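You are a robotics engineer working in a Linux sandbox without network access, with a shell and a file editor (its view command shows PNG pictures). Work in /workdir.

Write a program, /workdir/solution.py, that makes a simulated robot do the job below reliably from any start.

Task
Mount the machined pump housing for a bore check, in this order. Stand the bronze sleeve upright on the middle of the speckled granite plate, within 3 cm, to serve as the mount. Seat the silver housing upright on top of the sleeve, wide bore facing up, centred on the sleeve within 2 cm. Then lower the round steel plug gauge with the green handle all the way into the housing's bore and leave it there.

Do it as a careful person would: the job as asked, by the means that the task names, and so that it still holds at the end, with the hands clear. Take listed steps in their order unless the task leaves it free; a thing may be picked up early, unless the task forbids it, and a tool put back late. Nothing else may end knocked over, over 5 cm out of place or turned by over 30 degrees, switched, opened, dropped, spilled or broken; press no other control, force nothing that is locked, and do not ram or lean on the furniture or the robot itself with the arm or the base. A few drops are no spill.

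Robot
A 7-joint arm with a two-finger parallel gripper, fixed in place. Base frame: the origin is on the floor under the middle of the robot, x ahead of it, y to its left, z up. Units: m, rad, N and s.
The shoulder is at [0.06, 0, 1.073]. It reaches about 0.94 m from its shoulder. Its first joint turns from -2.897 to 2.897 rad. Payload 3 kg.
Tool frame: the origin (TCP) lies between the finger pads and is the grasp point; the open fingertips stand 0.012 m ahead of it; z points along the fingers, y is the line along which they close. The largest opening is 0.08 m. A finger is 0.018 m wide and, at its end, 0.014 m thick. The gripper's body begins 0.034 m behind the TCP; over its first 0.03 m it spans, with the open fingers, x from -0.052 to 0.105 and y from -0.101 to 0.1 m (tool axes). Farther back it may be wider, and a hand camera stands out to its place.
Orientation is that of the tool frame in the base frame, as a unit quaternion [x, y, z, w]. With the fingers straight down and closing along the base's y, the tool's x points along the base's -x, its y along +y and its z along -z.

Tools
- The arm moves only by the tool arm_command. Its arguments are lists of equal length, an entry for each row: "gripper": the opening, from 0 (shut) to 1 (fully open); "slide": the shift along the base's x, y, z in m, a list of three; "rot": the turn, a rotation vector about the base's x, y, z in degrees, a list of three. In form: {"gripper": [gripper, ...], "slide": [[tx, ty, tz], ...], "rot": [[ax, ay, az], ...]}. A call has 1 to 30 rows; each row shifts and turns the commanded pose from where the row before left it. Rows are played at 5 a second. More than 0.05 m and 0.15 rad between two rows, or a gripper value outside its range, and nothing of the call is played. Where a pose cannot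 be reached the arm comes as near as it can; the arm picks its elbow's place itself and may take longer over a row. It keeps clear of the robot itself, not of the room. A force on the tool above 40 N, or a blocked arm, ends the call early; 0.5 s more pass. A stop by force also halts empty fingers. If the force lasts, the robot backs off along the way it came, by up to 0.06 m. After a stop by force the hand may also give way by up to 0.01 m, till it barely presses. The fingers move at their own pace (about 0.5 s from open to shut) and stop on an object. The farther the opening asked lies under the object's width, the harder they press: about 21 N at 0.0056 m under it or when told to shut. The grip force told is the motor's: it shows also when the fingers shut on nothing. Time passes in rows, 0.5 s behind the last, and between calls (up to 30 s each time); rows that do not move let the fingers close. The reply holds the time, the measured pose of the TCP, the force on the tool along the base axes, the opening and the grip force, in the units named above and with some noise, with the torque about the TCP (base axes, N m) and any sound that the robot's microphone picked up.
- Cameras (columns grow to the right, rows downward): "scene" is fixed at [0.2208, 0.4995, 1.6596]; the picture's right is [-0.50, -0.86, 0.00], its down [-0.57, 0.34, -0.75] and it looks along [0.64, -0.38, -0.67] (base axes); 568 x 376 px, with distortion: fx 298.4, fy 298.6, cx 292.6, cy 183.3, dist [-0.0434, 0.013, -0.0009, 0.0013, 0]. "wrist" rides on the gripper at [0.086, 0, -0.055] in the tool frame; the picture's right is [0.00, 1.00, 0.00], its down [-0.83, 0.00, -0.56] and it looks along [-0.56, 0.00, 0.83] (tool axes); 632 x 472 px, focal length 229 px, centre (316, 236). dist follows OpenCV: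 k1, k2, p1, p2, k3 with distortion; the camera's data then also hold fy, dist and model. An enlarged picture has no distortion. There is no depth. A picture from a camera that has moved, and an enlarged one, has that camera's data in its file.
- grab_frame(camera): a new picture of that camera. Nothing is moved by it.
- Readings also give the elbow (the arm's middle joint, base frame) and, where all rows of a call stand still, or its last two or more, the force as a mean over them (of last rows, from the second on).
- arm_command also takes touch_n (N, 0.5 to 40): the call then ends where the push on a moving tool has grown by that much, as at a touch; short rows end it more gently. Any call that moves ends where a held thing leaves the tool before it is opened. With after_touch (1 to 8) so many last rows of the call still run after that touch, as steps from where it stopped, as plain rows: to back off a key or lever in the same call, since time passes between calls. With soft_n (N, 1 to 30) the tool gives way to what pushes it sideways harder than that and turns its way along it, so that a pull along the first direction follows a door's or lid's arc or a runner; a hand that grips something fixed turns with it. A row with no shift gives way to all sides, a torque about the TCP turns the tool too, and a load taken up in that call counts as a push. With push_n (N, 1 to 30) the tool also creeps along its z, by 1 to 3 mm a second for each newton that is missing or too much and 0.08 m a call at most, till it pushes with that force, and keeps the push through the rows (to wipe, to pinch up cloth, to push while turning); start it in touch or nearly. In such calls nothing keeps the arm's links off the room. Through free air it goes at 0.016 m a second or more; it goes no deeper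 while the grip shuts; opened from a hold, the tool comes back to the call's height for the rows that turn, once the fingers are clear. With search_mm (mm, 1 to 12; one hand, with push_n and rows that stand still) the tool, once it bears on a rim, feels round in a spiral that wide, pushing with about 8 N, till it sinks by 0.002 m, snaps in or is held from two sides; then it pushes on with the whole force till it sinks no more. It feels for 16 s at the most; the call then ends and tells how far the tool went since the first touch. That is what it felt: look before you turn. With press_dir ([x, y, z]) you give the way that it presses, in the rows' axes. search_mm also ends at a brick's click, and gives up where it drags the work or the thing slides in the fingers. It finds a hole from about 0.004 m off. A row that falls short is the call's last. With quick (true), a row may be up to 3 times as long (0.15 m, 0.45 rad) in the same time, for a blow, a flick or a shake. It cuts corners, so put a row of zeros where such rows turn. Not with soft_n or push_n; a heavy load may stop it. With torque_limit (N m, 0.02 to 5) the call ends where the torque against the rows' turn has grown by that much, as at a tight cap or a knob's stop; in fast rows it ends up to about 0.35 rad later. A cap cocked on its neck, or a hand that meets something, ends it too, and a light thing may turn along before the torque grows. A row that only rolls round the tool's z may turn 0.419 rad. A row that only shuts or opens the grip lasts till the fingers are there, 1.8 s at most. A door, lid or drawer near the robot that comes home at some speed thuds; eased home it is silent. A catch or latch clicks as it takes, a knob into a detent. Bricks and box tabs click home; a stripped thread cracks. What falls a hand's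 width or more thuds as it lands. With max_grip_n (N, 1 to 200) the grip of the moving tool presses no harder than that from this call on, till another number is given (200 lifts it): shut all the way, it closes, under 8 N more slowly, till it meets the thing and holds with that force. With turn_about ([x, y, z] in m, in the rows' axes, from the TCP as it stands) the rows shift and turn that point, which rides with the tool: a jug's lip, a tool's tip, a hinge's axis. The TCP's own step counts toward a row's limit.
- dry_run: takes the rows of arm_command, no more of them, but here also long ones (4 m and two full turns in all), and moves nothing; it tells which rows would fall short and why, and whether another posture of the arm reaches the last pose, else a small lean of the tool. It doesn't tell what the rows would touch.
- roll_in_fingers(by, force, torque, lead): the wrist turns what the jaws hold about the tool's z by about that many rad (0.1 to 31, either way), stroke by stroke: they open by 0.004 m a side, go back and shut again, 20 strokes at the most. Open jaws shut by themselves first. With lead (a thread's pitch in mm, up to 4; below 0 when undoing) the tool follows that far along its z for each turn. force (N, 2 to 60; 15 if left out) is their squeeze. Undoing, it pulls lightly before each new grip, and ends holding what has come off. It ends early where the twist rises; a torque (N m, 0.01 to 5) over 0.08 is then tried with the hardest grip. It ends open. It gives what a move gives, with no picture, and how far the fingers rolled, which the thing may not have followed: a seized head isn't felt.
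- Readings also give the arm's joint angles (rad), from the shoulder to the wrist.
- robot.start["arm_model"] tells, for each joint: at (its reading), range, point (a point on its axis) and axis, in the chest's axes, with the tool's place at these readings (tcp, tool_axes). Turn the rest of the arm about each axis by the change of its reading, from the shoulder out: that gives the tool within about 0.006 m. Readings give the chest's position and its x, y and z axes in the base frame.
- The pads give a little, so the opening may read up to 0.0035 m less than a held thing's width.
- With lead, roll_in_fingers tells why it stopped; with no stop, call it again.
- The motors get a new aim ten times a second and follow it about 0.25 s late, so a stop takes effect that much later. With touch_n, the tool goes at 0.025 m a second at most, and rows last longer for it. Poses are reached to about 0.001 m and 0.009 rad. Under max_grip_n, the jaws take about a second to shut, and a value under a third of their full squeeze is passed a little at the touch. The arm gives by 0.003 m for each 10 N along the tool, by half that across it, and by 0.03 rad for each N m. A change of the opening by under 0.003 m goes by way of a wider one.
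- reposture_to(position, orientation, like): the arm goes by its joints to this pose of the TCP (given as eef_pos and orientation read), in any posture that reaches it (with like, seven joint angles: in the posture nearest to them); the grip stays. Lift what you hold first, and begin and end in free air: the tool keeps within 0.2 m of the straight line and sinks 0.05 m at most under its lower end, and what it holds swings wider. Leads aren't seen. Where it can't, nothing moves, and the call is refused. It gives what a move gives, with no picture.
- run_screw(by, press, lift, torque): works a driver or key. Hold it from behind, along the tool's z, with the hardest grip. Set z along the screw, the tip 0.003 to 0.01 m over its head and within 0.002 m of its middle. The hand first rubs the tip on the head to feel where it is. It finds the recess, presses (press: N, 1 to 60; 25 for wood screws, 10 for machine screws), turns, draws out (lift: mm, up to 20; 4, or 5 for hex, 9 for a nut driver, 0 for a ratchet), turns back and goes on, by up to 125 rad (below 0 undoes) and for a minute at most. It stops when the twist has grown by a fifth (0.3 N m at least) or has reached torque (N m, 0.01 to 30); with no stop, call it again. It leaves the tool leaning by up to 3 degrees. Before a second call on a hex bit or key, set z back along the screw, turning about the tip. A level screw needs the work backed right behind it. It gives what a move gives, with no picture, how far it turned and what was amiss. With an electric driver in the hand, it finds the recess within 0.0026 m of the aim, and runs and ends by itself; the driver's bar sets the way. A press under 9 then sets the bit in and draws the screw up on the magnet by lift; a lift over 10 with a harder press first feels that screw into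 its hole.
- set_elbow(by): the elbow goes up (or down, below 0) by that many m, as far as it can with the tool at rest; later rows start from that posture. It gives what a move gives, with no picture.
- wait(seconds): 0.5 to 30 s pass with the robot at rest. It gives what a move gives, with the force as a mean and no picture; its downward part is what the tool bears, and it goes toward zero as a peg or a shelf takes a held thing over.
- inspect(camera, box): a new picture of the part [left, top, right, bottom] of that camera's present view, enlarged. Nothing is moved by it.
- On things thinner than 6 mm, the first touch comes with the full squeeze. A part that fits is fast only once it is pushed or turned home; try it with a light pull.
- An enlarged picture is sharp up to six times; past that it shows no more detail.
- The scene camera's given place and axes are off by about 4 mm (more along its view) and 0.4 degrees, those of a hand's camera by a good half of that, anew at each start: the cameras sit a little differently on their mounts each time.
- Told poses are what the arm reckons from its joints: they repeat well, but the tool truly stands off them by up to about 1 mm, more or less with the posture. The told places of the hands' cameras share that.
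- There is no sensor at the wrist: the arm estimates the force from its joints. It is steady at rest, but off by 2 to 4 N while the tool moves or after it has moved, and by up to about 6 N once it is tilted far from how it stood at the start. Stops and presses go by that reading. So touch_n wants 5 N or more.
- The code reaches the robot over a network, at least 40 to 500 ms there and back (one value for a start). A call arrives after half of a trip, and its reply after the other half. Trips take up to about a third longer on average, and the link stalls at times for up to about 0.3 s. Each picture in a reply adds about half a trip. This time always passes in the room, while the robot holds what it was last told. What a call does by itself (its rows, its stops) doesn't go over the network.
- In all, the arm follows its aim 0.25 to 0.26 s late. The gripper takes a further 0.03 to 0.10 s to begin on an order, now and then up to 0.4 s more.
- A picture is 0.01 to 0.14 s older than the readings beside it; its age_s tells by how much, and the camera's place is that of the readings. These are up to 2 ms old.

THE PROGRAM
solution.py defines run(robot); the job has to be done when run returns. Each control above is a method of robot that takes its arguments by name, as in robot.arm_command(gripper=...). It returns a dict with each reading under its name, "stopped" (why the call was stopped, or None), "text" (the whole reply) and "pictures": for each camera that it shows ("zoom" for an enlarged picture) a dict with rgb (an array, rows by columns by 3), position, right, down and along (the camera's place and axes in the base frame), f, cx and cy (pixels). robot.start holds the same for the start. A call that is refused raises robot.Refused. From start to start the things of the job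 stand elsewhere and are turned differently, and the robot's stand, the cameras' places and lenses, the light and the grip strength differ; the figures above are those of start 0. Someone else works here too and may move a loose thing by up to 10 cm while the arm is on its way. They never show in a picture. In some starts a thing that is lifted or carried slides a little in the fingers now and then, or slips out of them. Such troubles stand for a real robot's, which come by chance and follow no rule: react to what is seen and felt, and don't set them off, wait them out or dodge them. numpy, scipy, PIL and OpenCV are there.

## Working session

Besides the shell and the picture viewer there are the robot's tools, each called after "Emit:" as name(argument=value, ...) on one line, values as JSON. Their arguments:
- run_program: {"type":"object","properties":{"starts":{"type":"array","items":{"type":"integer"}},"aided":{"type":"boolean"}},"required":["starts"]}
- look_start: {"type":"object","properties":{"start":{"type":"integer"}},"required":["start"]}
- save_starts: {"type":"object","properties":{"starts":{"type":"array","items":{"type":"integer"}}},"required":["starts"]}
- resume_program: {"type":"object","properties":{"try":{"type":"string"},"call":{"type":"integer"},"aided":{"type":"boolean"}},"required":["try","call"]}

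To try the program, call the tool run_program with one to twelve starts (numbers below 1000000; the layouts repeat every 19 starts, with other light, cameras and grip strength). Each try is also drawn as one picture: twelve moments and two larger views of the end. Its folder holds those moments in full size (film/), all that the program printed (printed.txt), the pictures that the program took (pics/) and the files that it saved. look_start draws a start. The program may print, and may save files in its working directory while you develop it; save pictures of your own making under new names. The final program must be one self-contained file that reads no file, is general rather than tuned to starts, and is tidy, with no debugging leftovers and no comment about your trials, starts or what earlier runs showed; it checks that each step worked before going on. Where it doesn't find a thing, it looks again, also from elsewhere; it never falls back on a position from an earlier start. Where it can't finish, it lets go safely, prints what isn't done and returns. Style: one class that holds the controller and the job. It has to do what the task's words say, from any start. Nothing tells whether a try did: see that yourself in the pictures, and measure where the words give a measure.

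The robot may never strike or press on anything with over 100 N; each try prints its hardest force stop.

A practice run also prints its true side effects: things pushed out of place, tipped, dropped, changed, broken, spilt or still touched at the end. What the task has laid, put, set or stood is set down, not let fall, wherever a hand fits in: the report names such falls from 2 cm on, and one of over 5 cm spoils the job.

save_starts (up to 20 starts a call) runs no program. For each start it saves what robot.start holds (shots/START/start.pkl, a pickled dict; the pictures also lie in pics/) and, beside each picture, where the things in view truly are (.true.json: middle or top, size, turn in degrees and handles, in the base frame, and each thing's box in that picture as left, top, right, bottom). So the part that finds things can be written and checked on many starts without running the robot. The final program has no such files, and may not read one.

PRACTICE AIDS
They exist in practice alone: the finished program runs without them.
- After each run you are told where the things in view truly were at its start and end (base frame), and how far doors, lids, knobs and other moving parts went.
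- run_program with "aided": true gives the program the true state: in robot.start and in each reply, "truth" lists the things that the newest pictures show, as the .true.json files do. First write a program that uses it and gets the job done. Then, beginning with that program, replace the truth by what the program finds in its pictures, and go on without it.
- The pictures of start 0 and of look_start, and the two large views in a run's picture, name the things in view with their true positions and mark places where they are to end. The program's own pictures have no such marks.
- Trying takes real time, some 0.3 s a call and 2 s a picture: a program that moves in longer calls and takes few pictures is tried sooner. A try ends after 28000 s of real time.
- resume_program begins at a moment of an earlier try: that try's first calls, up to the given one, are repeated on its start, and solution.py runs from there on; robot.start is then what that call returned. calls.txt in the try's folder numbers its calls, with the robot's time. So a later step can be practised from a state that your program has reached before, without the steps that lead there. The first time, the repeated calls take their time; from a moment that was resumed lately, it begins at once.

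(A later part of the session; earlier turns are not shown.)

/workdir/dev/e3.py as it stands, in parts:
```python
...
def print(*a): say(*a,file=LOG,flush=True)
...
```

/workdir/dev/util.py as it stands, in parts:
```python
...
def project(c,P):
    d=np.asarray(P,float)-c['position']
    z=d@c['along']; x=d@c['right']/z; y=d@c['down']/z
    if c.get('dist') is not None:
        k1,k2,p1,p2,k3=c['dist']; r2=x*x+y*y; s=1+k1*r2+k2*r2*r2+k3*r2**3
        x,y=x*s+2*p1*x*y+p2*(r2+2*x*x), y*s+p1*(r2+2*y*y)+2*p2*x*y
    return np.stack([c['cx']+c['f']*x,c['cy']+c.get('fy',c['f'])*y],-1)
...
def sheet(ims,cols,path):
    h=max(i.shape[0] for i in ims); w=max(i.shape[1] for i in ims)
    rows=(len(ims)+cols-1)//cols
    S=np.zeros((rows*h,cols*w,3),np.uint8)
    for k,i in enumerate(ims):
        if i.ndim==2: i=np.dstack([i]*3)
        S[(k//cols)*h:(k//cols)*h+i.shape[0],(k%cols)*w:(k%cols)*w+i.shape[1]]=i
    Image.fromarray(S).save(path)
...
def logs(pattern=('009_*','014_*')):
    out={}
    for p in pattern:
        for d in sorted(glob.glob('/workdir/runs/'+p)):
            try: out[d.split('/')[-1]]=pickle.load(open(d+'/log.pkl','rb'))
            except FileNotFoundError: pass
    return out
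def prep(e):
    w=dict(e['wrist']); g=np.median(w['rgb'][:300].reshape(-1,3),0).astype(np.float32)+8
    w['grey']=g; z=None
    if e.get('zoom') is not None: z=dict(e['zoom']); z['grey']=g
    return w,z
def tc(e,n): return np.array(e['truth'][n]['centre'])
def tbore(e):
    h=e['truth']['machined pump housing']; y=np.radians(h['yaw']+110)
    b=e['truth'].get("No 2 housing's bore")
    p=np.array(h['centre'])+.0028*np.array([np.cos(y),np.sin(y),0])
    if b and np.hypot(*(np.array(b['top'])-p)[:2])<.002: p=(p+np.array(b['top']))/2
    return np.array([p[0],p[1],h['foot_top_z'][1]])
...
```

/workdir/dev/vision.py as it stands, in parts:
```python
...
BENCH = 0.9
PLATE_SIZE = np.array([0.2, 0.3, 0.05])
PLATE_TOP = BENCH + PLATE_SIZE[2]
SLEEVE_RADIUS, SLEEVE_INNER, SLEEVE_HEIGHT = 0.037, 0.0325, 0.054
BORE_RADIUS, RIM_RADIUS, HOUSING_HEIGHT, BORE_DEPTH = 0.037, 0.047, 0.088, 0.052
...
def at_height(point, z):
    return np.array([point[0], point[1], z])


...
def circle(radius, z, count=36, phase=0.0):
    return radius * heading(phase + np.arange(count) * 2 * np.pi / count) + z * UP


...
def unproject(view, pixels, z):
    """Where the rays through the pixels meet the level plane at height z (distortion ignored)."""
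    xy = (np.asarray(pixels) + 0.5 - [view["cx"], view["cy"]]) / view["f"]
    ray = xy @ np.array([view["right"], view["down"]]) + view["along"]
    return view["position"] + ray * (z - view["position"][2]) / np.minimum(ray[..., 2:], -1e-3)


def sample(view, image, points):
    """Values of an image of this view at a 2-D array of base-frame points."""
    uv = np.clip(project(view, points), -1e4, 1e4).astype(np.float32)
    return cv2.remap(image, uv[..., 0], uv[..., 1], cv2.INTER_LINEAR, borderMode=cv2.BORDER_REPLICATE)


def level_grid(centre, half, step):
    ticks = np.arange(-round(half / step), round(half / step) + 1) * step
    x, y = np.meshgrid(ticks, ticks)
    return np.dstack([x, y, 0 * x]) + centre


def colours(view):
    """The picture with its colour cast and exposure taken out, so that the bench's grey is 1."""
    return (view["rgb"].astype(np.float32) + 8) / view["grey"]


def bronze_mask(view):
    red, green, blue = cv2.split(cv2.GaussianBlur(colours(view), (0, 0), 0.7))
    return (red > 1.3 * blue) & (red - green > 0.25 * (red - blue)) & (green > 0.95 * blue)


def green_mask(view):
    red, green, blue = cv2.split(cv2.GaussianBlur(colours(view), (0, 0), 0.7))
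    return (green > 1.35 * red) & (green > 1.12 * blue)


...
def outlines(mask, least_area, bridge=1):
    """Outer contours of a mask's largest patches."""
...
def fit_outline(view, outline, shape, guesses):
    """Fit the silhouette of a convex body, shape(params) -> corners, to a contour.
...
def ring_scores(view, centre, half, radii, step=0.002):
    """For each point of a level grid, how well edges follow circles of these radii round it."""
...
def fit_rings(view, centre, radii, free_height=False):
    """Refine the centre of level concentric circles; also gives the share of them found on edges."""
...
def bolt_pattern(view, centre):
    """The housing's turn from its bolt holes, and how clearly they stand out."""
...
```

View /tmp/s.png

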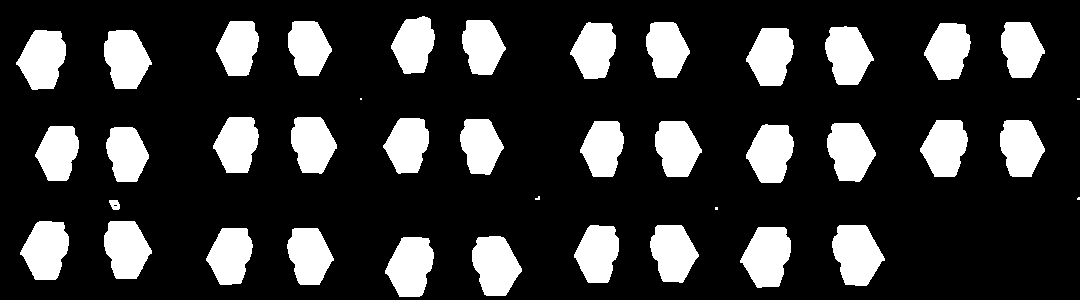

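```bash
cd /workdir && cat > /tmp/a.py <<'E'
import sys,time; sys.path.insert(0,'dev')
from util import logs,prep,tc,tbore,sheet
from vision import *
np.set_printoptions(suppress=True,precision=1,linewidth=250,floatmode='fixed',sign=' ')
L=logs()
ims=[]
for k in ['009_start0','014_start10','014_start15','014_start6','014_start5','014_start18']:
  for e in L[k]:
    if e['tag'] in('survey1','sleeve_over','sleeve_done'):
        w,z=prep(e); c=tc(e,'granite surface plate')
        grid=level_grid(at_height(c,PLATE_TOP),.3,.002)
        shade=sample(w,np.log(colours(w).mean(2)),grid)
        det=np.abs(cv2.GaussianBlur(shade,(0,0),.7)-cv2.GaussianBlur(shade,(0,0),3))
        lev=cv2.medianBlur(np.clip(det*1000,0,255).astype(np.uint8),15)
        ims+= [sample(w,w['rgb'],grid), cv2.applyColorMap(np.clip(lev.astype(int)*2,0,255).astype(np.uint8),cv2.COLORMAP_JET)[...,::-1]]
        print(k,e['tag'],np.percentile(lev[110:190,110:190],[10,50]),np.median(lev))
sheet(ims,6,'/tmp/s.png')
for k,l in L.items():
    print(k,[ (n[:6],e['tag'],(tc(e,n)-tc(p,n))*1000) for p,e in zip(l,l[1:]) for n in ['granite surface plate'] if n in p['truth'] and np.linalg.norm(tc(e,n)-tc(p,n))>0])
E
python3 /tmp/a.py
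```

```text
009_start0 survey1 [ 78.0  97.0] 11.0
009_start0 sleeve_over [  9.0  88.0] 16.0
009_start0 sleeve_done [ 40.0  94.0] 9.0
014_start10 survey1 [ 59.0  72.0] 14.0
014_start10 sleeve_over [  9.0  83.0] 18.0
014_start10 sleeve_done [ 56.0  87.0] 12.0
014_start15 survey1 [ 55.0  66.0] 7.0
014_start15 sleeve_over [  3.0  74.0] 10.0
014_start15 sleeve_done [ 55.0  87.0] 7.0
014_start6 survey1 [ 62.0  73.0] 8.0
014_start6 sleeve_over [  4.0  81.0] 12.0
014_start6 sleeve_done [ 48.0  84.0] 11.0
014_start5 survey1 [ 77.0  94.0] 15.0
014_start5 sleeve_over [ 11.0  83.0] 20.0
014_start5 sleeve_done [ 61.9  92.0] 16.0
014_start18 survey1 [ 70.0  84.0] 7.0
014_start18 sleeve_over [  2.0  81.0] 9.0
014_start18 sleeve_done [ 50.0  90.0] 10.0
009_start0 []
009_start1 []
009_start11 []
009_start14 []
009_start2 []
009_start3 []
014_start10 []
014_start13 []
014_start15 []
014_start16 []
014_start17 []
014_start18 []
014_start4 []
014_start5 []
014_start6 []
014_start7 []
014_start8 []
014_start9 []
```

View /tmp/s.png

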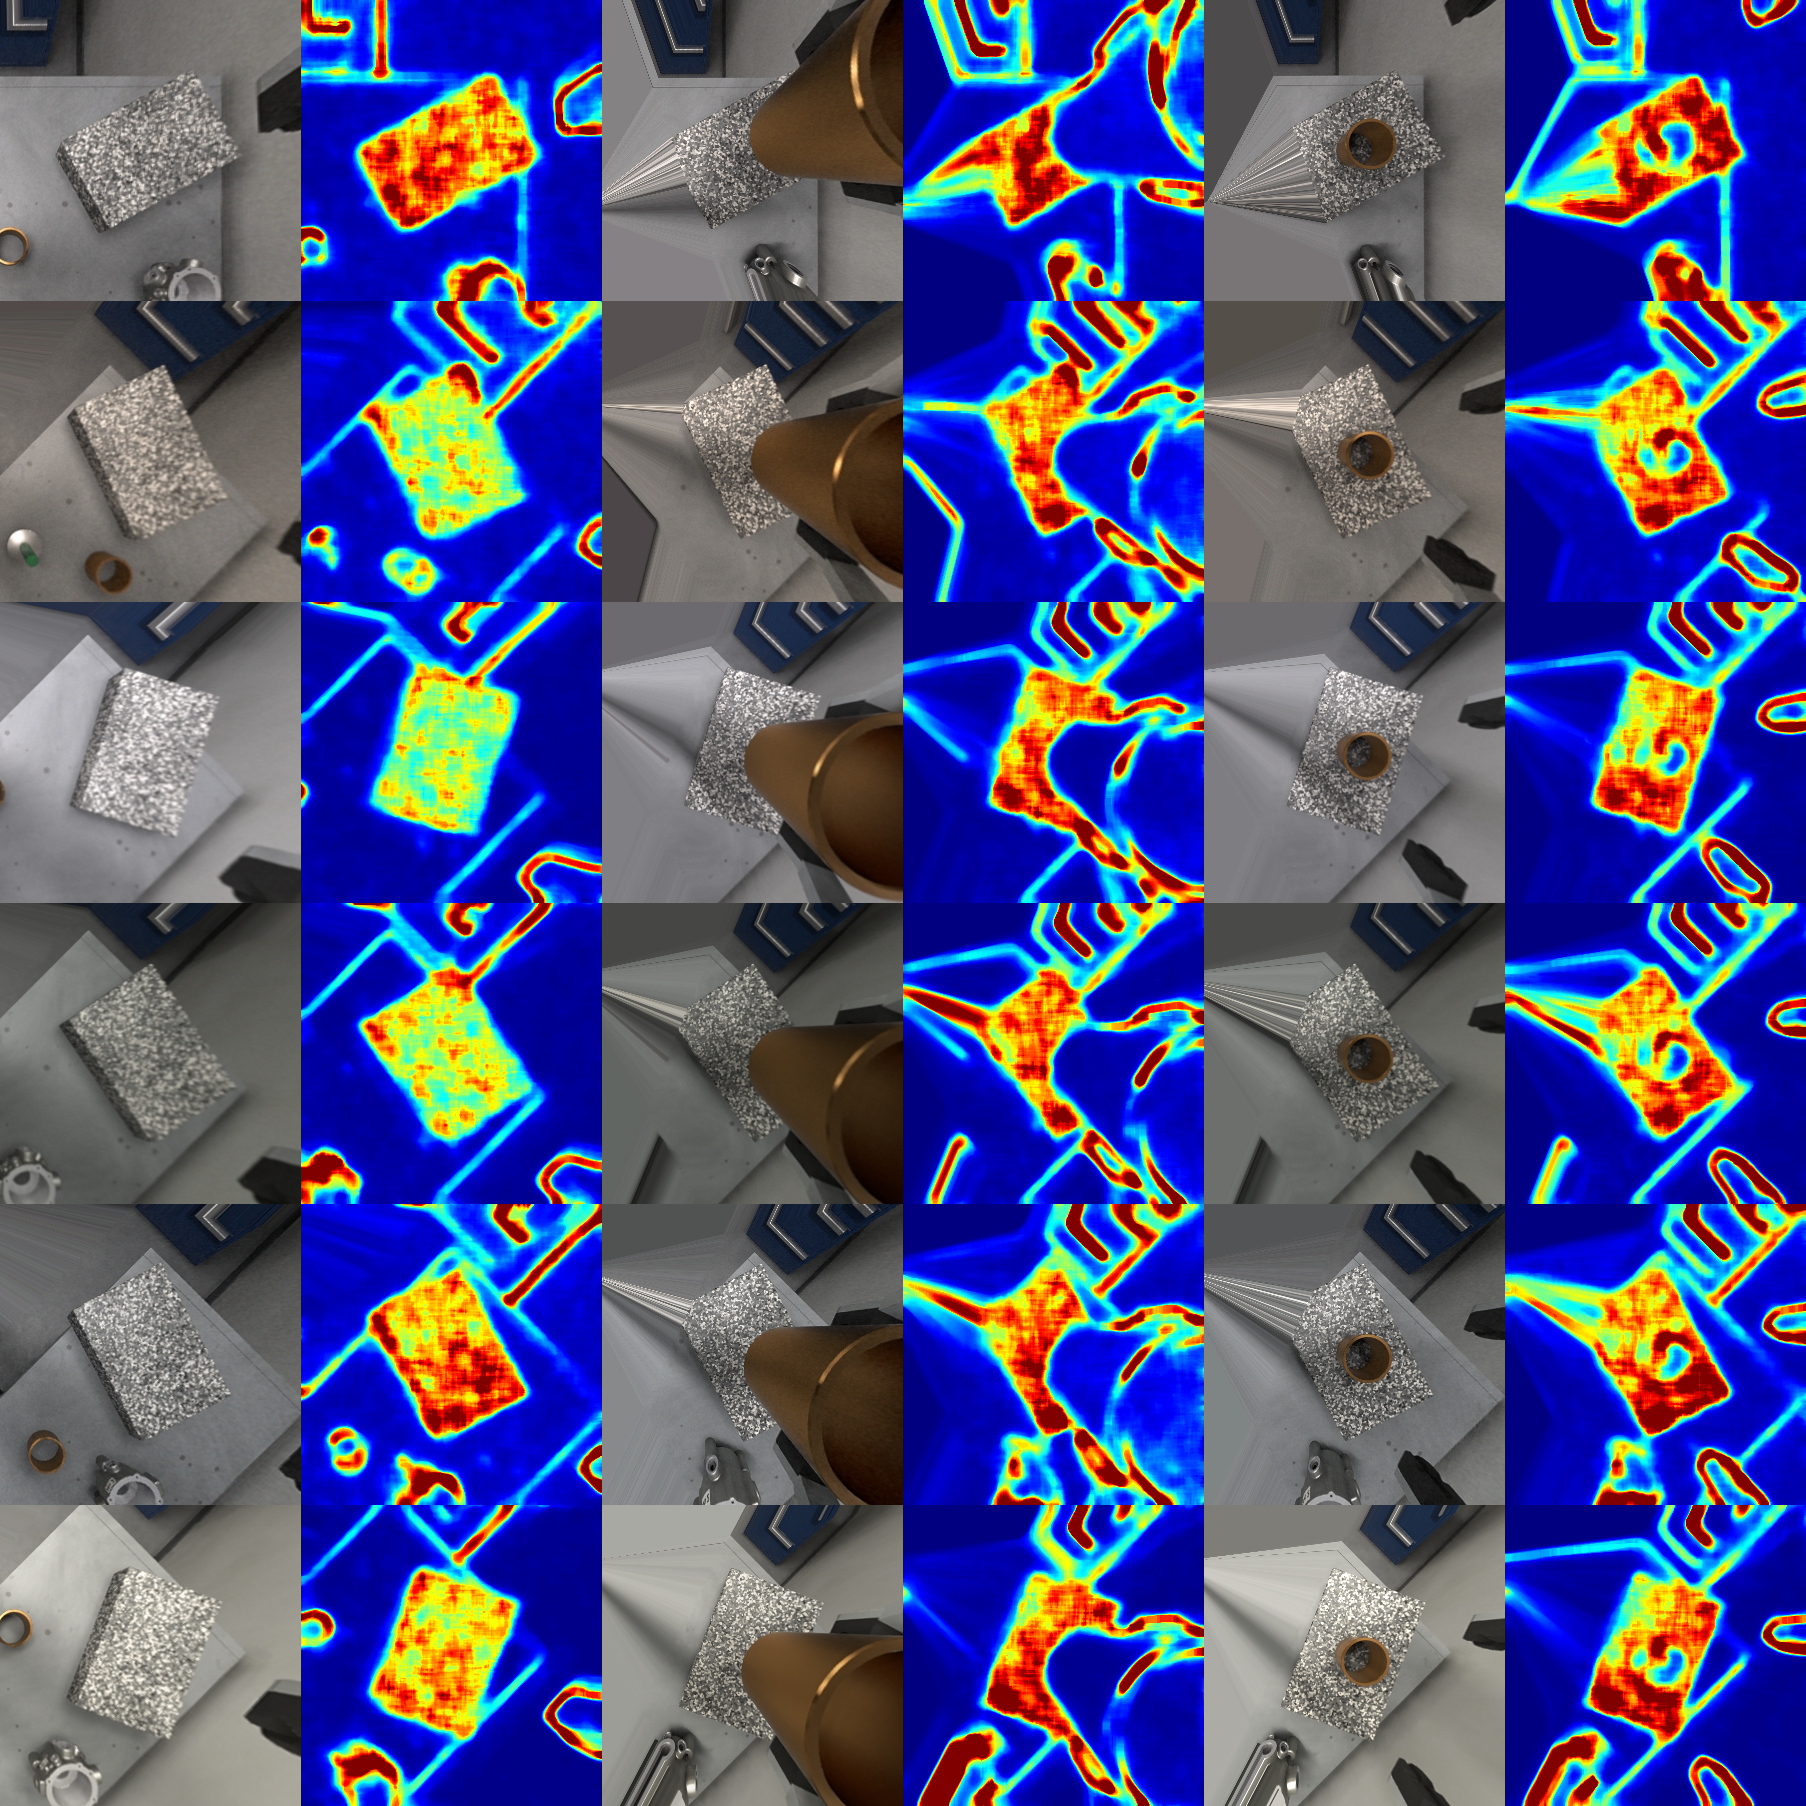

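```bash
cd /workdir && cat > /tmp/a.py <<'E'
import sys,time; sys.path.insert(0,'dev')
from util import logs,prep,tc,tbore,sheet
from vision import *
np.set_printoptions(suppress=True,precision=0,linewidth=250,floatmode='fixed',sign=' ')
L=logs()
def blur(a,s): return cv2.GaussianBlur(a,(0,0),s)
def plate_corners(x,y,yaw):
    c=np.array([[a,b,c] for a in(-.5,.5) for b in (-.5,.5) for c in (0,1)])*PLATE_SIZE
    return Rotation.from_euler('z',yaw).apply(c)+[x,y,BENCH]
def find_plate(view,near,half,step=.004,dbg=None):
    grid=level_grid(at_height(near,PLATE_TOP),half+.2,step/2)
    shade=sample(view,np.log(colours(view).mean(2)),grid)
    gy,gx=np.gradient(np.clip(blur(shade,.7)-blur(shade,2),-.08,.08))
    xx,xy,yy=blur(gx*gx,3),blur(gx*gy,3),blur(gy*gy,3)
    lev=np.sqrt(np.maximum((xx+yy)/2-np.hypot((xx-yy)/2,xy),0))
    speck=np.clip((lev-.014)/.005,-1,1)
    free=~ndimage.binary_dilation(bronze_mask(view),iterations=6,border_value=1)
    free[290:]=False
    ev=(speck*sample(view,free.astype(np.float32),grid))[::2,::2]; grid=grid[::2,::2]
    if dbg is not None: dbg.append(cv2.resize(((ev+1)*127).astype(np.uint8),(200,200)))
    best=(-1,)
    for yaw in np.radians(np.arange(0,180,3)):
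        corners=unproject(view,project(view,plate_corners(near[0],near[1],yaw)),PLATE_TOP)
        t=np.zeros((121,121),np.float32)
        cv2.fillConvexPoly(t,cv2.convexHull(((corners[:,:2]-near[:2])/step*16+960).round().astype(np.int32)),1,shift=4)
        s=cv2.filter2D(ev,-1,t,borderType=cv2.BORDER_CONSTANT)
        i=np.unravel_index(s.argmax(),s.shape)
        if s[i]/t.sum()>-1 and s[i]>best[0]: best=(s[i],grid[i],yaw,s[i]/t.sum(),s[i]/max(1,cv2.filter2D(np.abs(ev),-1,t,borderType=cv2.BORDER_CONSTANT)[i]))
    return best[1:]
dbg=[]
for k,l in L.items():
    if k.endswith('16'): continue
    out=k[4:].ljust(8)
    for e in l:
        if e['tag'] in('survey0','survey1','sleeve_over','sleeve_done','housing_done'):
            w,z=prep(e); t=time.time()
            if 'granite surface plate' not in e['truth']: out+=' | unseen'; continue
            c=tc(e,'granite surface plate')
            if 'survey' in e['tag']: near=find_plate(w,unproject(w,np.array([316,170]),PLATE_TOP),.5)[0]
            else: near=c+[.03,-.03,0]
            b=find_plate(w,near,.12,dbg=dbg)
            out+=f" | {(b[0][:2]-c[:2])*1000} {b[2]:.2f} {b[3]:.2f}"
    print(out, round(time.time()-t,2))
sheet(dbg,10,'/tmp/s.png')
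E
python3 /tmp/a.py
```

```text
start0   | [-6. -2.] 0.90 1.00 | [-1. -1.] 0.98 1.00 | [-10.   2.] 0.57 0.99 | [10. -2.] 0.69 1.00 | [-78.  42.] 0.42 0.88 0.21
start1   | [-576.  286.] 0.01 0.87 | [ 2. -1.] 0.94 0.98 | [-2.  2.] 0.56 1.00 | [ 2. -2.] 0.78 1.00 | [-110.   -6.] 0.40 0.91 0.22
start11  | [-1.  1.] 0.61 0.98 | [-6. -3.] 0.93 1.00 | [ 2. -2.] 0.63 1.00 | [ 2.  2.] 0.69 0.99 | [ 2. -6.] 0.50 0.59 0.23
start14  | [-720. -105.] 0.01 0.37 | [ 1. -2.] 1.00 1.00 | [-2. -6.] 0.63 1.00 | [ 2.  2.] 0.79 1.00 | [ 2.  6.] 0.48 0.58 0.17
start2   | [-5. -2.] 0.37 0.99 | [ 4. -0.] 0.99 1.00 | [ 2. -2.] 0.70 0.99 | [ 2. -2.] 0.85 1.00 | [-2. -6.] 0.66 0.74 0.17
start3   | [ 4.  7.] 0.65 1.00 | [ 5. -1.] 0.99 1.00 | [-6. -6.] 0.60 0.99 | [ 2. -2.] 0.78 1.00 | [-90. -66.] 0.48 0.82 0.2
start10  | [ 3. -1.] 0.95 0.99 | [ 1. -1.] 0.97 0.99 | [ 2. -6.] 0.66 0.99 | [ 2. -2.] 0.81 1.00 | [ 2.  2.] 0.52 0.58 0.17
start13  | [-6. -3.] 0.75 0.99 | [-4. -1.] 0.96 0.99 | [-10.  -2.] 0.54 0.99 | [-2.  2.] 0.77 1.00 | [-102.  -26.] 0.45 0.87 0.21
start15  | [-4. -2.] 0.91 0.97 | [-2. -3.] 0.95 0.99 | [ 2. -2.] 0.69 1.00 | [ 2. -2.] 0.85 1.00 0.17
start17  | [-2.  4.] 0.95 1.00 | [-3.  1.] 0.91 0.95 | [-6.  2.] 0.57 1.00 | [ 2.  6.] 0.78 1.00 | [-90. -70.] 0.44 0.93 0.21
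start18  | [-4. -4.] 0.76 0.99 | [-1. -3.] 0.99 1.00 | [-2. -2.] 0.69 1.00 | [-2. -2.] 0.85 1.00 | [-38. -18.] 0.59 0.84 0.17
start4   | [ 1. -9.] 0.98 0.99 | [ 1. -4.] 0.99 1.00 | [-2. -2.] 0.70 1.00 | [ 2. -2.] 0.84 1.00 | [-26. -22.] 0.53 0.78 0.19
start5   | [  24.  188.] 0.03 0.66 | [ 4. -5.] 1.00 1.00 | [-6. -6.] 0.61 1.00 | [ 2. -2.] 0.79 1.00 | [-2. -2.] 0.51 0.60 0.17
start6   | [-764.  -83.] 0.01 0.37 | [ 5. -1.] 0.96 0.99 | [-2. -6.] 0.62 1.00 | [ 6.  2.] 0.78 1.00 | [-78. -94.] 0.43 0.83 0.22
start7   | [-684. -188.] 0.01 0.91 | [ 3. -0.] 0.98 1.00 | [-2. -2.] 0.65 1.00 | [ 6.  6.] 0.78 1.00 | [-46. -34.] 0.37 0.61 0.17
start8   | [-3.  7.] 0.87 0.99 | [ 4.  6.] 0.99 1.00 | [-2. -2.] 0.68 1.00 | [ 2.  6.] 0.83 1.00 | [-2. -2.] 0.60 0.66 0.2
start9   | [ 5. -2.] 0.93 1.00 | [ 3. -9.] 0.99 1.00 | [-14.  -6.] 0.57 0.98 | [ 2.  2.] 0.77 1.00 | [-94. -74.] 0.49 0.86 0.21
```

View /tmp/s.png

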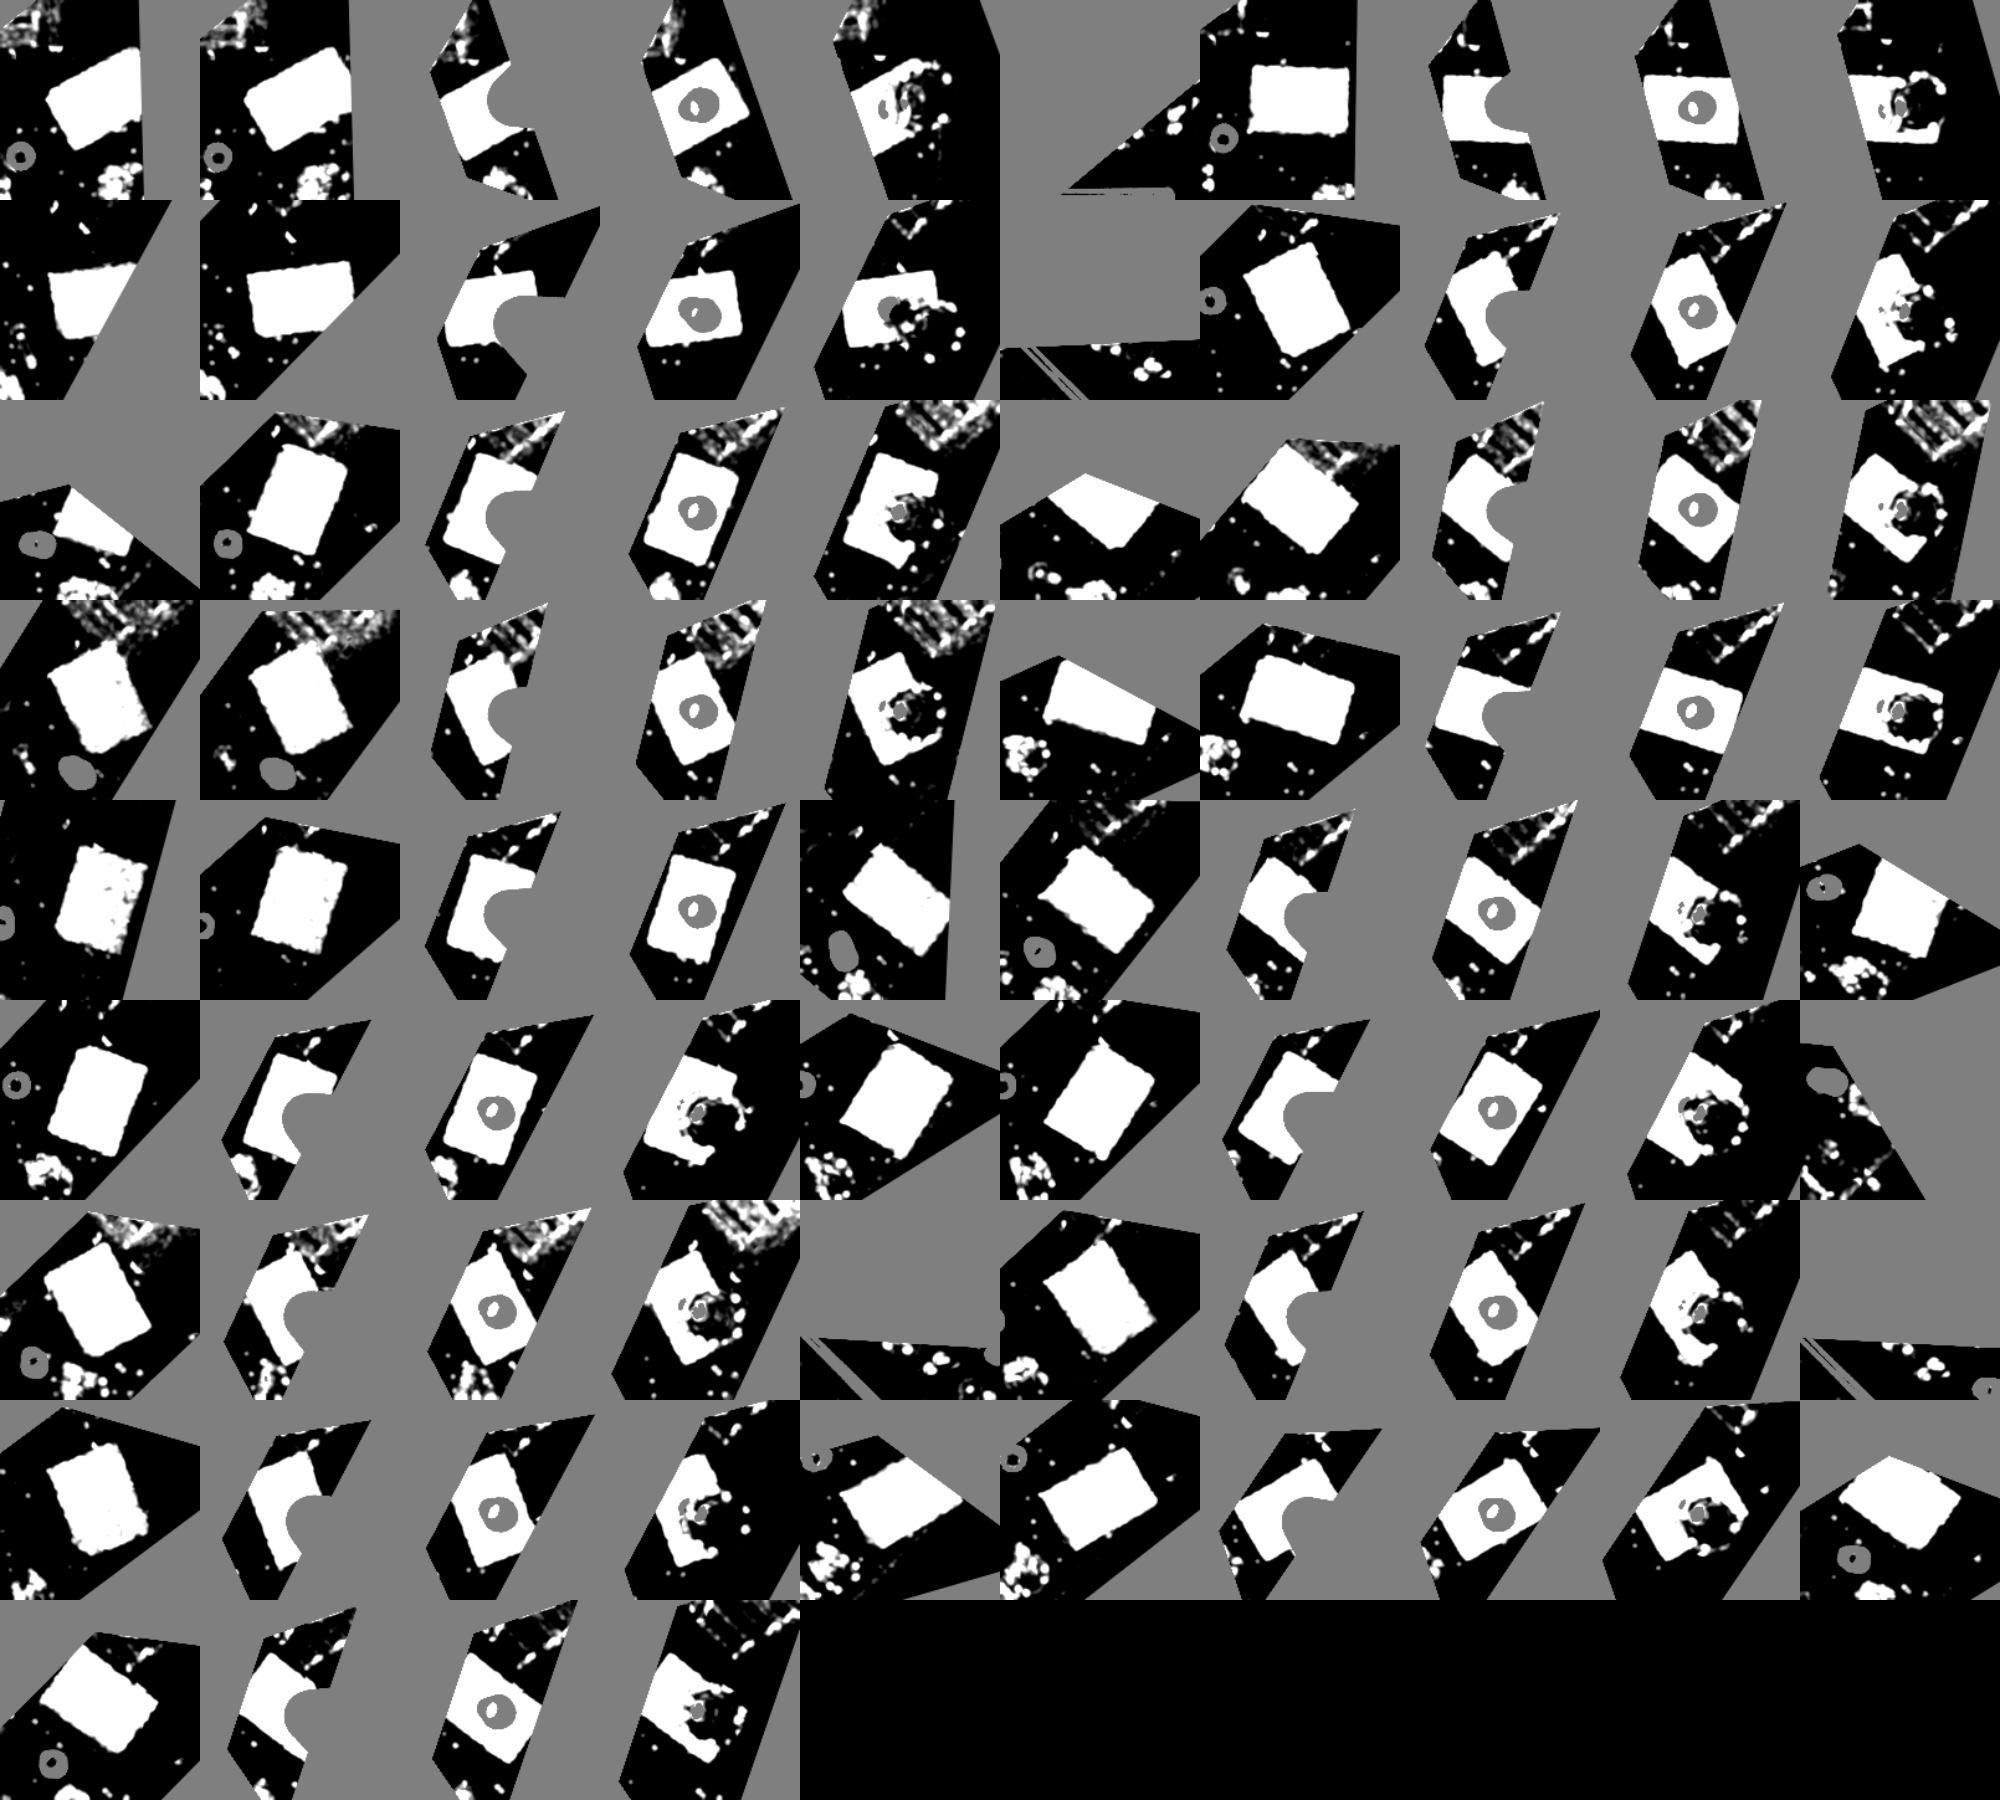

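```bash
cd /workdir && cat > dev/cal.py <<'E'
from util import logs,prep,tc,tbore,sheet
from vision import *
def pads(w,p,R,frac=.4):
    shade=cv2.GaussianBlur(colours(w).mean(2),(0,0),.8)
    out=[]
    for s in(-1,1):
        u,v=project(w,p+R.apply([0.004,s*.046,0])).astype(int)
        win=shade[v-50:v+50,u-45:u+45]
        lo,hi=np.percentile(win,[5,60])
        m=cv2.morphologyEx((win<lo+frac*(hi-lo)).astype(np.uint8),cv2.MORPH_OPEN,np.ones((3,3),np.uint8))
        n,lab,st,cen=cv2.connectedComponentsWithStats(m)
        i=lab[50,45]
        out.append(cen[i]+[u-45,v-50])
    xy=(np.array(out)+.5-[w['cx'],w['cy']])/w['f']
    depth=.092/np.linalg.norm(xy[0]-xy[1])
    P=w['position']+depth*(xy.mean(0)@np.array([w['right'],w['down']])+w['along'])
    return R.inv().apply(P-p)-[-.0012,0,.0033]
def callogs(pattern=('009_*','014_*')):
    L=logs(pattern); L.pop('014_start16',None)
    for k,l in L.items():
        off=np.median([pads(prep(e)[0],e['p'],Rotation.from_quat(e['q'])) for e in l if e['tag'] in('survey0','survey1','sleeve','sleeve_done')],0)
        g=prep(l[1])[0]['grey']
        for e in l:
            e['R']=Rotation.from_quat(e['q']); e['w'],e['z']=prep(e)
            for v in (e['w'],e['z']):
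                if v is not None: v['position']=np.array(v['position'])-e['R'].apply(off); v['grey']=g
    return L
E
cat > /tmp/a.py <<'E'
import sys,time; sys.path.insert(0,'dev')
from cal import *
np.set_printoptions(suppress=True,precision=1,linewidth=250,floatmode='fixed',sign=' ')
L=callogs()
SL=np.vstack([circle(SLEEVE_RADIUS,0),circle(SLEEVE_RADIUS,SLEEVE_HEIGHT)])
def find_sleeve(v,z):
    res=[]
    for o in outlines(bronze_mask(v),150,5):
        c=unproject(v,(o.min(0)+o.max(0))/2,z+.027)
        res.append(fit_outline(v,o,lambda p:SL+[p[0],p[1],z],[c[:2]]))
    return sorted(res,key=lambda r:-r[1])
for k,l in L.items():
    out=k[4:].ljust(8)
    for e in l:
        if e['tag'] in('survey1','sleeve','sleeve_low','sleeve_done'):
            c=tc(e,'bronze sleeve'); v=e['z'] or e['w']; t=time.time()
            r=find_sleeve(v,c[2]-.027)
            d=e['R'].inv().apply(at_height(r[0][0]-c[:2],0))
            out+=f" | {d[:2]*1000} {r[0][1]:.2f} {r[1][1] if len(r)>1 else 0:.2f}"
    print(out,round(time.time()-t,2))
print()
for k,l in L.items():
    out=k[4:].ljust(8)
    for e in l:
        if e['tag'] in('housing','housing_low','housing_done','gauge_over','gauge_done'):
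            P=tbore(e); v=e['z'] or e['w']; radii=(BORE_RADIUS,RIM_RADIUS)
            g,s=ring_scores(v,P,.1,radii); i=np.unravel_index(s.argmax(),s.shape); c=g[i]
            c,q=fit_rings(v,c,radii); y,m=bolt_pattern(v,c)
            d=e['R'].inv().apply(c-P); dy=(np.degrees(y)-e['truth']['machined pump housing']['yaw']+180)%360-180
            out+=f" |{e['tag'][-4:]} {d[:2]*1000} {s.max():.2f} {q:.2f} {dy:4.0f} {m:.2f}"
    print(out)
E
python3 /tmp/a.py
```

```text
start0   | [ 0.8 -0.1] 0.98 0.52 | [-0.1  0.8] 0.96 0.00 | [-0.1  0.5] 0.98 0.04 | [-0.2  1.3] 0.98 0.00 0.01
start1   | [-0.5 -2.1] 0.96 0.51 | [ 0.5 -1.0] 0.96 0.00 | [ 0.1 -0.9] 0.98 0.02 | [ 0.5 -1.3] 0.98 0.00 0.01
start11  | [ 0.2  0.2] 0.99 0.55 | [ 0.1 -0.8] 0.96 0.00 | [ 0.2 -0.5] 0.97 0.24 | [-0.2  0.2] 0.99 0.00 0.01
start14  | [-1.7 -1.2] 0.94 0.55 | [-0.5 -0.0] 0.96 0.00 | [-0.7  0.2] 0.97 0.03 | [-0.0  0.0] 0.98 0.00 0.01
start2   | [ 0.1  0.5] 0.93 0.52 | [ 0.5  0.5] 0.96 0.00 | [ 0.4  0.6] 0.97 0.00 | [-0.4  0.3] 0.98 0.00 0.01
start3   | [ 0.1 -0.1] 0.95 0.76 | [-0.4  0.2] 0.97 0.00 | [-0.5  0.9] 0.98 0.01 | [ 0.6 -0.9] 0.98 0.00 0.01
start10  | [-3.2  0.3] 0.91 0.53 | [-0.4 -0.3] 0.97 0.00 | [-0.6 -0.1] 0.98 0.00 | [-0.1 -1.0] 0.98 0.00 0.01
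start13  | [ 0.6  1.1] 0.92 0.56 | [ 0.5  0.8] 0.96 0.01 | [ 0.8  0.1] 0.96 0.00 | [ 0.8 -0.6] 0.97 0.00 0.01
start15  | [-0.4 -0.5] 0.95 0.51 | [ 0.3  0.0] 0.96 0.00 | [ 0.3 -0.3] 0.96 0.07 | [-1.1  0.2] 0.98 0.00 0.01
start17  | [-0.9  1.2] 0.92 0.27 | [-0.3 -0.1] 0.97 0.00 | [-0.7 -0.3] 0.98 0.00 | [ 0.2  0.2] 0.98 0.00 0.01
start18  | [ 3.0 -1.6] 0.96 0.48 | [ 2.0  0.4] 0.95 0.00 | [ 1.4  0.8] 0.96 0.23 | [ 1.6  0.9] 0.98 0.00 0.01
start4   | [-4.5 -0.4] 0.87 0.52 | [ 0.7  0.0] 0.96 0.00 | [ 0.3  0.0] 0.96 0.00 | [ 0.4 -0.3] 0.98 0.00 0.01
start5   | [-1.4 -2.4] 0.92 0.54 | [-0.5 -1.4] 0.97 0.00 | [-0.3 -1.0] 0.97 0.00 | [-1.1 -1.4] 0.98 0.00 0.01
start6   | [-0.9  0.5] 0.96 0.65 | [-0.3 -0.8] 0.96 0.00 | [-0.5 -0.8] 0.97 0.09 | [-0.8 -0.5] 0.97 0.00 0.01
start7   | [-0.4  0.1] 0.91 0.66 | [-0.3  0.8] 0.96 0.00 | [-0.5  1.0] 0.97 0.11 | [ 0.1  1.1] 0.98 0.00 0.01
start8   | [-1.7  0.5] 0.97 0.48 | [-0.8  0.3] 0.96 0.00 | [-0.5  0.4] 0.97 0.14 | [-1.4  0.3] 0.97 0.00 0.01
start9   | [ 1.7 -0.6] 0.92 0.55 | [ 1.3 -0.2] 0.96 0.00 | [ 0.3 -0.4] 0.97 0.00 | [ 1.0 -0.3] 0.98 0.00 0.01

start0   |sing [ 0.6  1.0] 0.70 0.90   -1 1.00 |_low [ 1.0  1.1] 0.48 0.75   -1 1.00 |done [ 0.5  1.2] 0.67 0.90   -2 1.00 |over [ 0.4  1.3] 0.23 0.59    0 0.66 |done [ 0.2  1.2] 0.37 0.73   -2 0.80
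start1   |sing [ 0.6 -0.7] 0.72 0.90   -1 1.00 |_low [ 0.2 -1.1] 0.58 0.62    0 1.00 |done [-0.1 -1.0] 0.63 0.86   -1 1.00 |over [-25.6 -50.9] 0.28 0.29  176 0.31 |done [ 0.9 -1.6] 0.47 0.77    0 0.84
start11  |sing [ 0.6 -0.9] 0.69 0.89   -1 1.00 |_low [ 0.5  0.0] 0.57 0.60    0 0.97 |done [ 0.3 -0.4] 0.67 0.88   -1 1.00 |over [-16.2 107.4] 0.25 0.16 -170 0.05 |done [ 0.4 -0.1] 0.38 0.77   -1 0.80
start14  |sing [-1.4  0.3] 0.72 0.75   -2 1.00 |_low [-0.8  0.5] 0.43 0.56   -1 0.80 |done [-0.6  0.3] 0.70 0.86   -2 1.00 |over [ 71.4 -22.3] 0.31 0.28   80 0.41 |done [-0.4 -0.3] 0.48 0.81    0 0.80
start2   |sing [ 0.5  0.1] 0.73 0.88   -1 1.00 |_low [ 1.0 -0.2] 0.41 0.75    2 0.82 |done [-0.8  0.4] 0.67 0.88   -1 1.00 |over [-35.9  52.6] 0.29 0.42   64 0.24 |done [ 0.1 -0.1] 0.55 0.82    2 0.80
start3   |sing [ 0.1 -0.1] 0.70 0.90   -2 1.00 |_low [-0.1  0.3] 0.57 0.73   -1 0.80 |done [-0.1 -0.8] 0.58 0.81   -2 1.00 |over [-0.0 -1.0] 0.28 0.56   -2 0.68 |done [ 0.5 -0.8] 0.40 0.60    1 0.82
start10  |sing [-0.7 -0.5] 0.75 0.78   -1 1.00 |_low [-0.5 -0.1] 0.57 0.54   -1 0.81 |done [ 0.3 -0.5] 0.69 0.77   -1 1.00 |over [-51.3  54.2] 0.29 0.37  -95 0.17 |done [-0.2 -0.2] 0.59 0.68    2 0.80
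start13  |sing [ 0.7 -0.6] 0.65 0.90   -1 1.00 |_low [ 0.4 -1.0] 0.45 0.75    0 0.96 |done [ 0.5 -0.3] 0.64 0.85   -1 1.00 |over [-33.3  52.3] 0.23 0.31 -151 0.27 |done [ 0.9 -0.5] 0.50 0.78   -2 1.00
start15  |sing [ 0.4  0.7] 0.73 0.89    0 1.00 |_low [ 0.5 -0.1] 0.44 0.60    2 0.88 |sing [  8.1  46.0] 0.27 0.29   29 0.19 |_low [ 0.2  0.7] 0.48 0.31   -1 0.63 |sing [-123.8   17.6] 0.27 0.17   44 0.01 |_low [ 0.8  1.0] 0.49 0.29   -1 0.75 |over [  51.1  115.1] 0.30 0.30  165 0.36 |done [-72.9  56.6] 0.28 0.19 -175 0.19
start17  |sing [-0.3  0.1] 0.72 0.87    0 1.00 |_low [-0.6  0.5] 0.53 0.67   -2 0.80 |sing [-0.9 -0.1] 0.70 0.88   -2 1.00 |_low [-0.7 -0.2] 0.43 0.60   -1 0.98 |done [ 0.4  0.3] 0.65 0.86   -2 1.00 |over [ 80.1 -18.9] 0.23 0.42    5 0.40 |done [ 0.3  0.4] 0.31 0.66   -1 0.96
start18  |sing [ 2.3  0.1] 0.68 0.67    0 1.00 |_low [ 0.9  0.7] 0.54 0.49    0 1.00 |done [ 2.2  1.0] 0.59 0.54   -1 1.00 |over [ 83.0   9.1] 0.23 0.34 -103 0.53 |done [ 1.7  0.3] 0.38 0.50   -1 0.90
start4   |sing [ 0.6 -0.1] 0.72 0.90   -2 1.00 |_low [ 1.3  0.2] 0.57 0.79   -2 0.80 |done [-0.1  0.0] 0.64 0.86   -2 1.00 |over [-0.1  0.1] 0.25 0.54    1 0.63 |done [-0.1  0.1] 0.42 0.80    0 0.61
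start5   |sing [-0.5 -1.0] 0.69 0.88   -1 1.00 |_low [-1.2 -0.1] 0.44 0.77    1 0.97 |sing [-0.1 -0.7] 0.69 0.91   -1 1.00 |_low [-0.6 -0.2] 0.37 0.67  -87 0.41 |sing [-0.2 -1.0] 0.70 0.90   -2 1.00 |_low [-0.7 -0.1] 0.38 0.72    0 0.93 |done [-1.0 -0.6] 0.64 0.80   -2 1.00 |over [-31.7 -18.3] 0.28 0.34  106 0.15 |done [-0.6 -1.1] 0.55 0.81   -2 1.00
start6   |sing [-0.3 -0.2] 0.72 0.87   -2 1.00 |_low [ 0.1 -0.0] 0.54 0.61   -2 1.00 |done [-0.9 -0.3] 0.65 0.83   -1 1.00 |over [ 78.0 -23.6] 0.25 0.32  -56 0.37 |done [-1.1 -0.1] 0.48 0.75    2 0.90
start7   |sing [-0.3  0.5] 0.72 0.87   -1 1.00 |_low [-0.4  0.7] 0.36 0.67   -1 0.80 |done [-0.2  0.7] 0.71 0.86   -1 1.00 |over [-0.3  0.6] 0.27 0.47   -1 0.60 |done [-0.4  0.9] 0.51 0.78    1 0.80
start8   |sing [-1.2  0.3] 0.69 0.91   -1 1.00 |_low [-0.5  0.8] 0.64 0.88   -1 1.00 |sing [-0.9  0.2] 0.70 0.91   -1 1.00 |_low [-0.4  0.1] 0.42 0.76    0 1.00 |done [-0.6  0.7] 0.67 0.90   -2 1.00 |over [-0.8  0.4] 0.26 0.55   -1 0.60 |done [-2.0  0.4] 0.56 0.76    0 1.00
start9   |sing [ 1.0 -0.2] 0.73 0.90   -1 1.00 |_low [ 0.4  0.5] 0.47 0.74    0 0.80 |done [ 1.2 -0.4] 0.66 0.86   -1 1.00 |over [ 1.2 -0.4] 0.23 0.55   -1 0.60 |done [ 1.4 -0.4] 0.58 0.79    0 0.80
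```

```bash
cd /workdir && cat > /tmp/a.py <<'E'
import sys,time; sys.path.insert(0,'dev')
from cal import *
np.set_printoptions(suppress=True,precision=1,linewidth=250,floatmode='fixed',sign=' ')
L=callogs()
def handle(yaw): return np.vstack([circle(HANDLE_RADIUS,DISC_HEIGHT,8,yaw),circle(HANDLE_RADIUS,GAUGE_HEIGHT,8,yaw)])
def find_gauge(v,z,free=False):
    res=[]
    for o in outlines(green_mask(v),40,5):
        c=unproject(v,(o.min(0)+o.max(0))/2,z+.08)
        if free: res.append(fit_outline(v,o,lambda p:handle(p[2])+[p[0],p[1],p[3]],[[c[0],c[1],a,z] for a in np.radians([0,15,30])]))
        else: res.append(fit_outline(v,o,lambda p:handle(p[2])+[p[0],p[1],z],[[c[0],c[1],a] for a in np.radians([0,15,30])]))
    return sorted(res,key=lambda r:-r[1])
ims=[]
for k,l in L.items():
    out=k[4:].ljust(8)
    for e in l:
        if e['tag'] in('survey1','gauge','gauge_low','gauge_done'):
            c=tc(e,'plug gauge'); v=e['z'] or e['w']; t=time.time(); z=e['truth']['plug gauge']['foot_top_z'][0]
            r=find_gauge(v,z,e['tag']=='gauge_done')
            if not r: out+=' | none'; continue
            p=r[0][0]
            d=e['R'].inv().apply(at_height(p[:2]-c[:2],p[3]-z if len(p)>3 else 0)); dy=(np.degrees(p[2])-e['truth']['plug gauge']['yaw']+22.5)%45-22.5
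            out+=f" |{e['tag'][-3:]} {d[:len(p)-1]*1000} {dy:3.0f} {r[0][1]:.2f}"
            if e['tag']=='gauge' or e['tag']=='gauge_up':
                im=v['rgb'].copy(); m=green_mask(v); cv2.drawContours(im,[o[:,None] for o in outlines(m,40,5)],-1,(255,0,0),1)
                for u in project(v,handle(p[2])+[p[0],p[1],z]): cv2.circle(im,tuple(u.round().astype(int)),2,(255,255,0),-1)
                ims.append(im[:340,200:432])
    print(out,round(time.time()-t,2))
sheet(ims,8,'/tmp/s.png')
E
python3 /tmp/a.py
```

```text
start0   |ey1 [-0.3  1.4]  12 0.79 |uge [-15.3   0.8]  19 0.63 |low [-1.7  0.9]  -6 0.94 |one [-2.5  1.4  6.2]  -1 0.99 0.03
start1   |ey1 [-3.9  0.6]  -9 0.74 |uge [-4.4 -0.3]  14 0.77 |low [-0.8 -1.0]  -5 0.90 |one [-2.5 -1.4  7.1]   2 0.97 0.04
start11  |ey1 [-3.1 -0.5]   6 0.70 |uge [-5.4 -0.0]  12 0.74 |low [-1.7  0.1]   6 0.93 |one [-3.6 -0.1  6.3]   0 0.98 0.03
start14  |ey1 [-4.2  3.1]  21 0.78 |uge [-7.0 -0.2] -13 0.73 |low [-2.1  0.6]   5 0.91 |uge [-7.3  1.4]   2 0.72 |low [-1.8  1.3]   6 0.92 |uge [-6.8  1.3]   1 0.73 |low [-2.4  1.0]  -6 0.91 |one [-3.0 -0.5  6.9]   1 0.97 0.03
start2   |ey1 [ 4.3 -2.0]  -4 0.75 |uge [-12.9   0.5] -21 0.65 |low [-0.6 -0.5] -21 0.86 |uge [-14.0  -0.4]  18 0.66 |low [ 0.8 -0.3]  -6 0.88 |one [-11.1   0.1  20.1]   5 0.85 0.05
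start3   |ey1 [-23.6  11.0] -17 0.40 |uge [-5.2 -0.0]  12 0.77 |low [-0.9 -0.7]  -9 0.89 |one [-2.1 -1.4  2.8]  -1 0.91 0.04
start10  |ey1 [-26.8  10.7] -17 0.36 |uge [-6.9 -1.6]  -2 0.73 |low [-1.8 -0.9]   4 0.84 |one [-11.9  -0.7  23.4]  -3 0.89 0.04
start13  |ey1 [ 3853.1 -3086.1]  16 0.00 |uge [-1.3  0.9]  -9 0.88 |low [-1.0  1.1]   7 0.91 |one [-3.5 -0.3 11.3]  -1 0.89 0.05
start15  |ey1 [-10.5  13.0]  11 0.47 |uge [-14.5  -0.4]  18 0.62 |low [-2.6 -0.1]   5 0.86 |one [-3.5  0.6 27.3] -17 0.64 0.04
start17  |ey1 [-4.1  6.5]  17 0.65 |uge [-10.7   1.5]  -7 0.69 |low [-2.1  0.7]   9 0.89 |one [-3.3  0.2 10.7]  -1 0.93 0.04
start18  |ey1 [ 882.8 -811.4]   3 0.00 |uge [-5.8  0.6]  13 0.72 |low [-1.1  0.3]  -5 0.88 |one [-2.5  0.1  9.8]   1 0.96 0.04
start4   |ey1 [-2.9  4.5] -17 0.69 |uge [-15.8  -0.8]  17 0.64 |low [-0.1  0.4]   5 0.91 |one [-2.7 -0.1  7.0]   1 0.97 0.03
start5   |ey1 [-3.7  0.7]  10 0.80 |uge [-0.1 -0.9]  -4 0.95 |low [-0.6 -0.8]  -7 0.94 |uge [-3.3 -1.3]   2 0.79 |low [-1.8 -0.7]  -8 0.89 |one [-12.6  -1.0  21.3]  -6 0.86 0.04
start6   |ey1 [-2.9  4.6] -13 0.64 |uge [-13.0  -0.7]  19 0.68 |low [-1.5 -0.4]  -6 0.89 |one [-6.1 -0.4 12.5]  -1 0.93 0.05
start7   |ey1 [-2.3  3.2]  -4 0.71 |uge [-13.0  -0.2]  21 0.66 |low [-2.7  0.7]   7 0.91 |one [-4.2  0.6  8.9]   1 0.97 0.05
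start8   |ey1 [-3.4 -0.3]   4 0.72 |uge [-16.4   0.3] -18 0.64 |low [-1.5 -0.0]  -5 0.86 |one [-6.5  0.4 12.1]  -2 0.87 0.05
start9   |ey1 [ 4.1 -1.2]   0 0.77 |uge [-6.6  0.9]   9 0.73 |low [-0.3  0.9]   7 0.87 |one [-15.1   0.5  28.8]  -4 0.85 0.05
```

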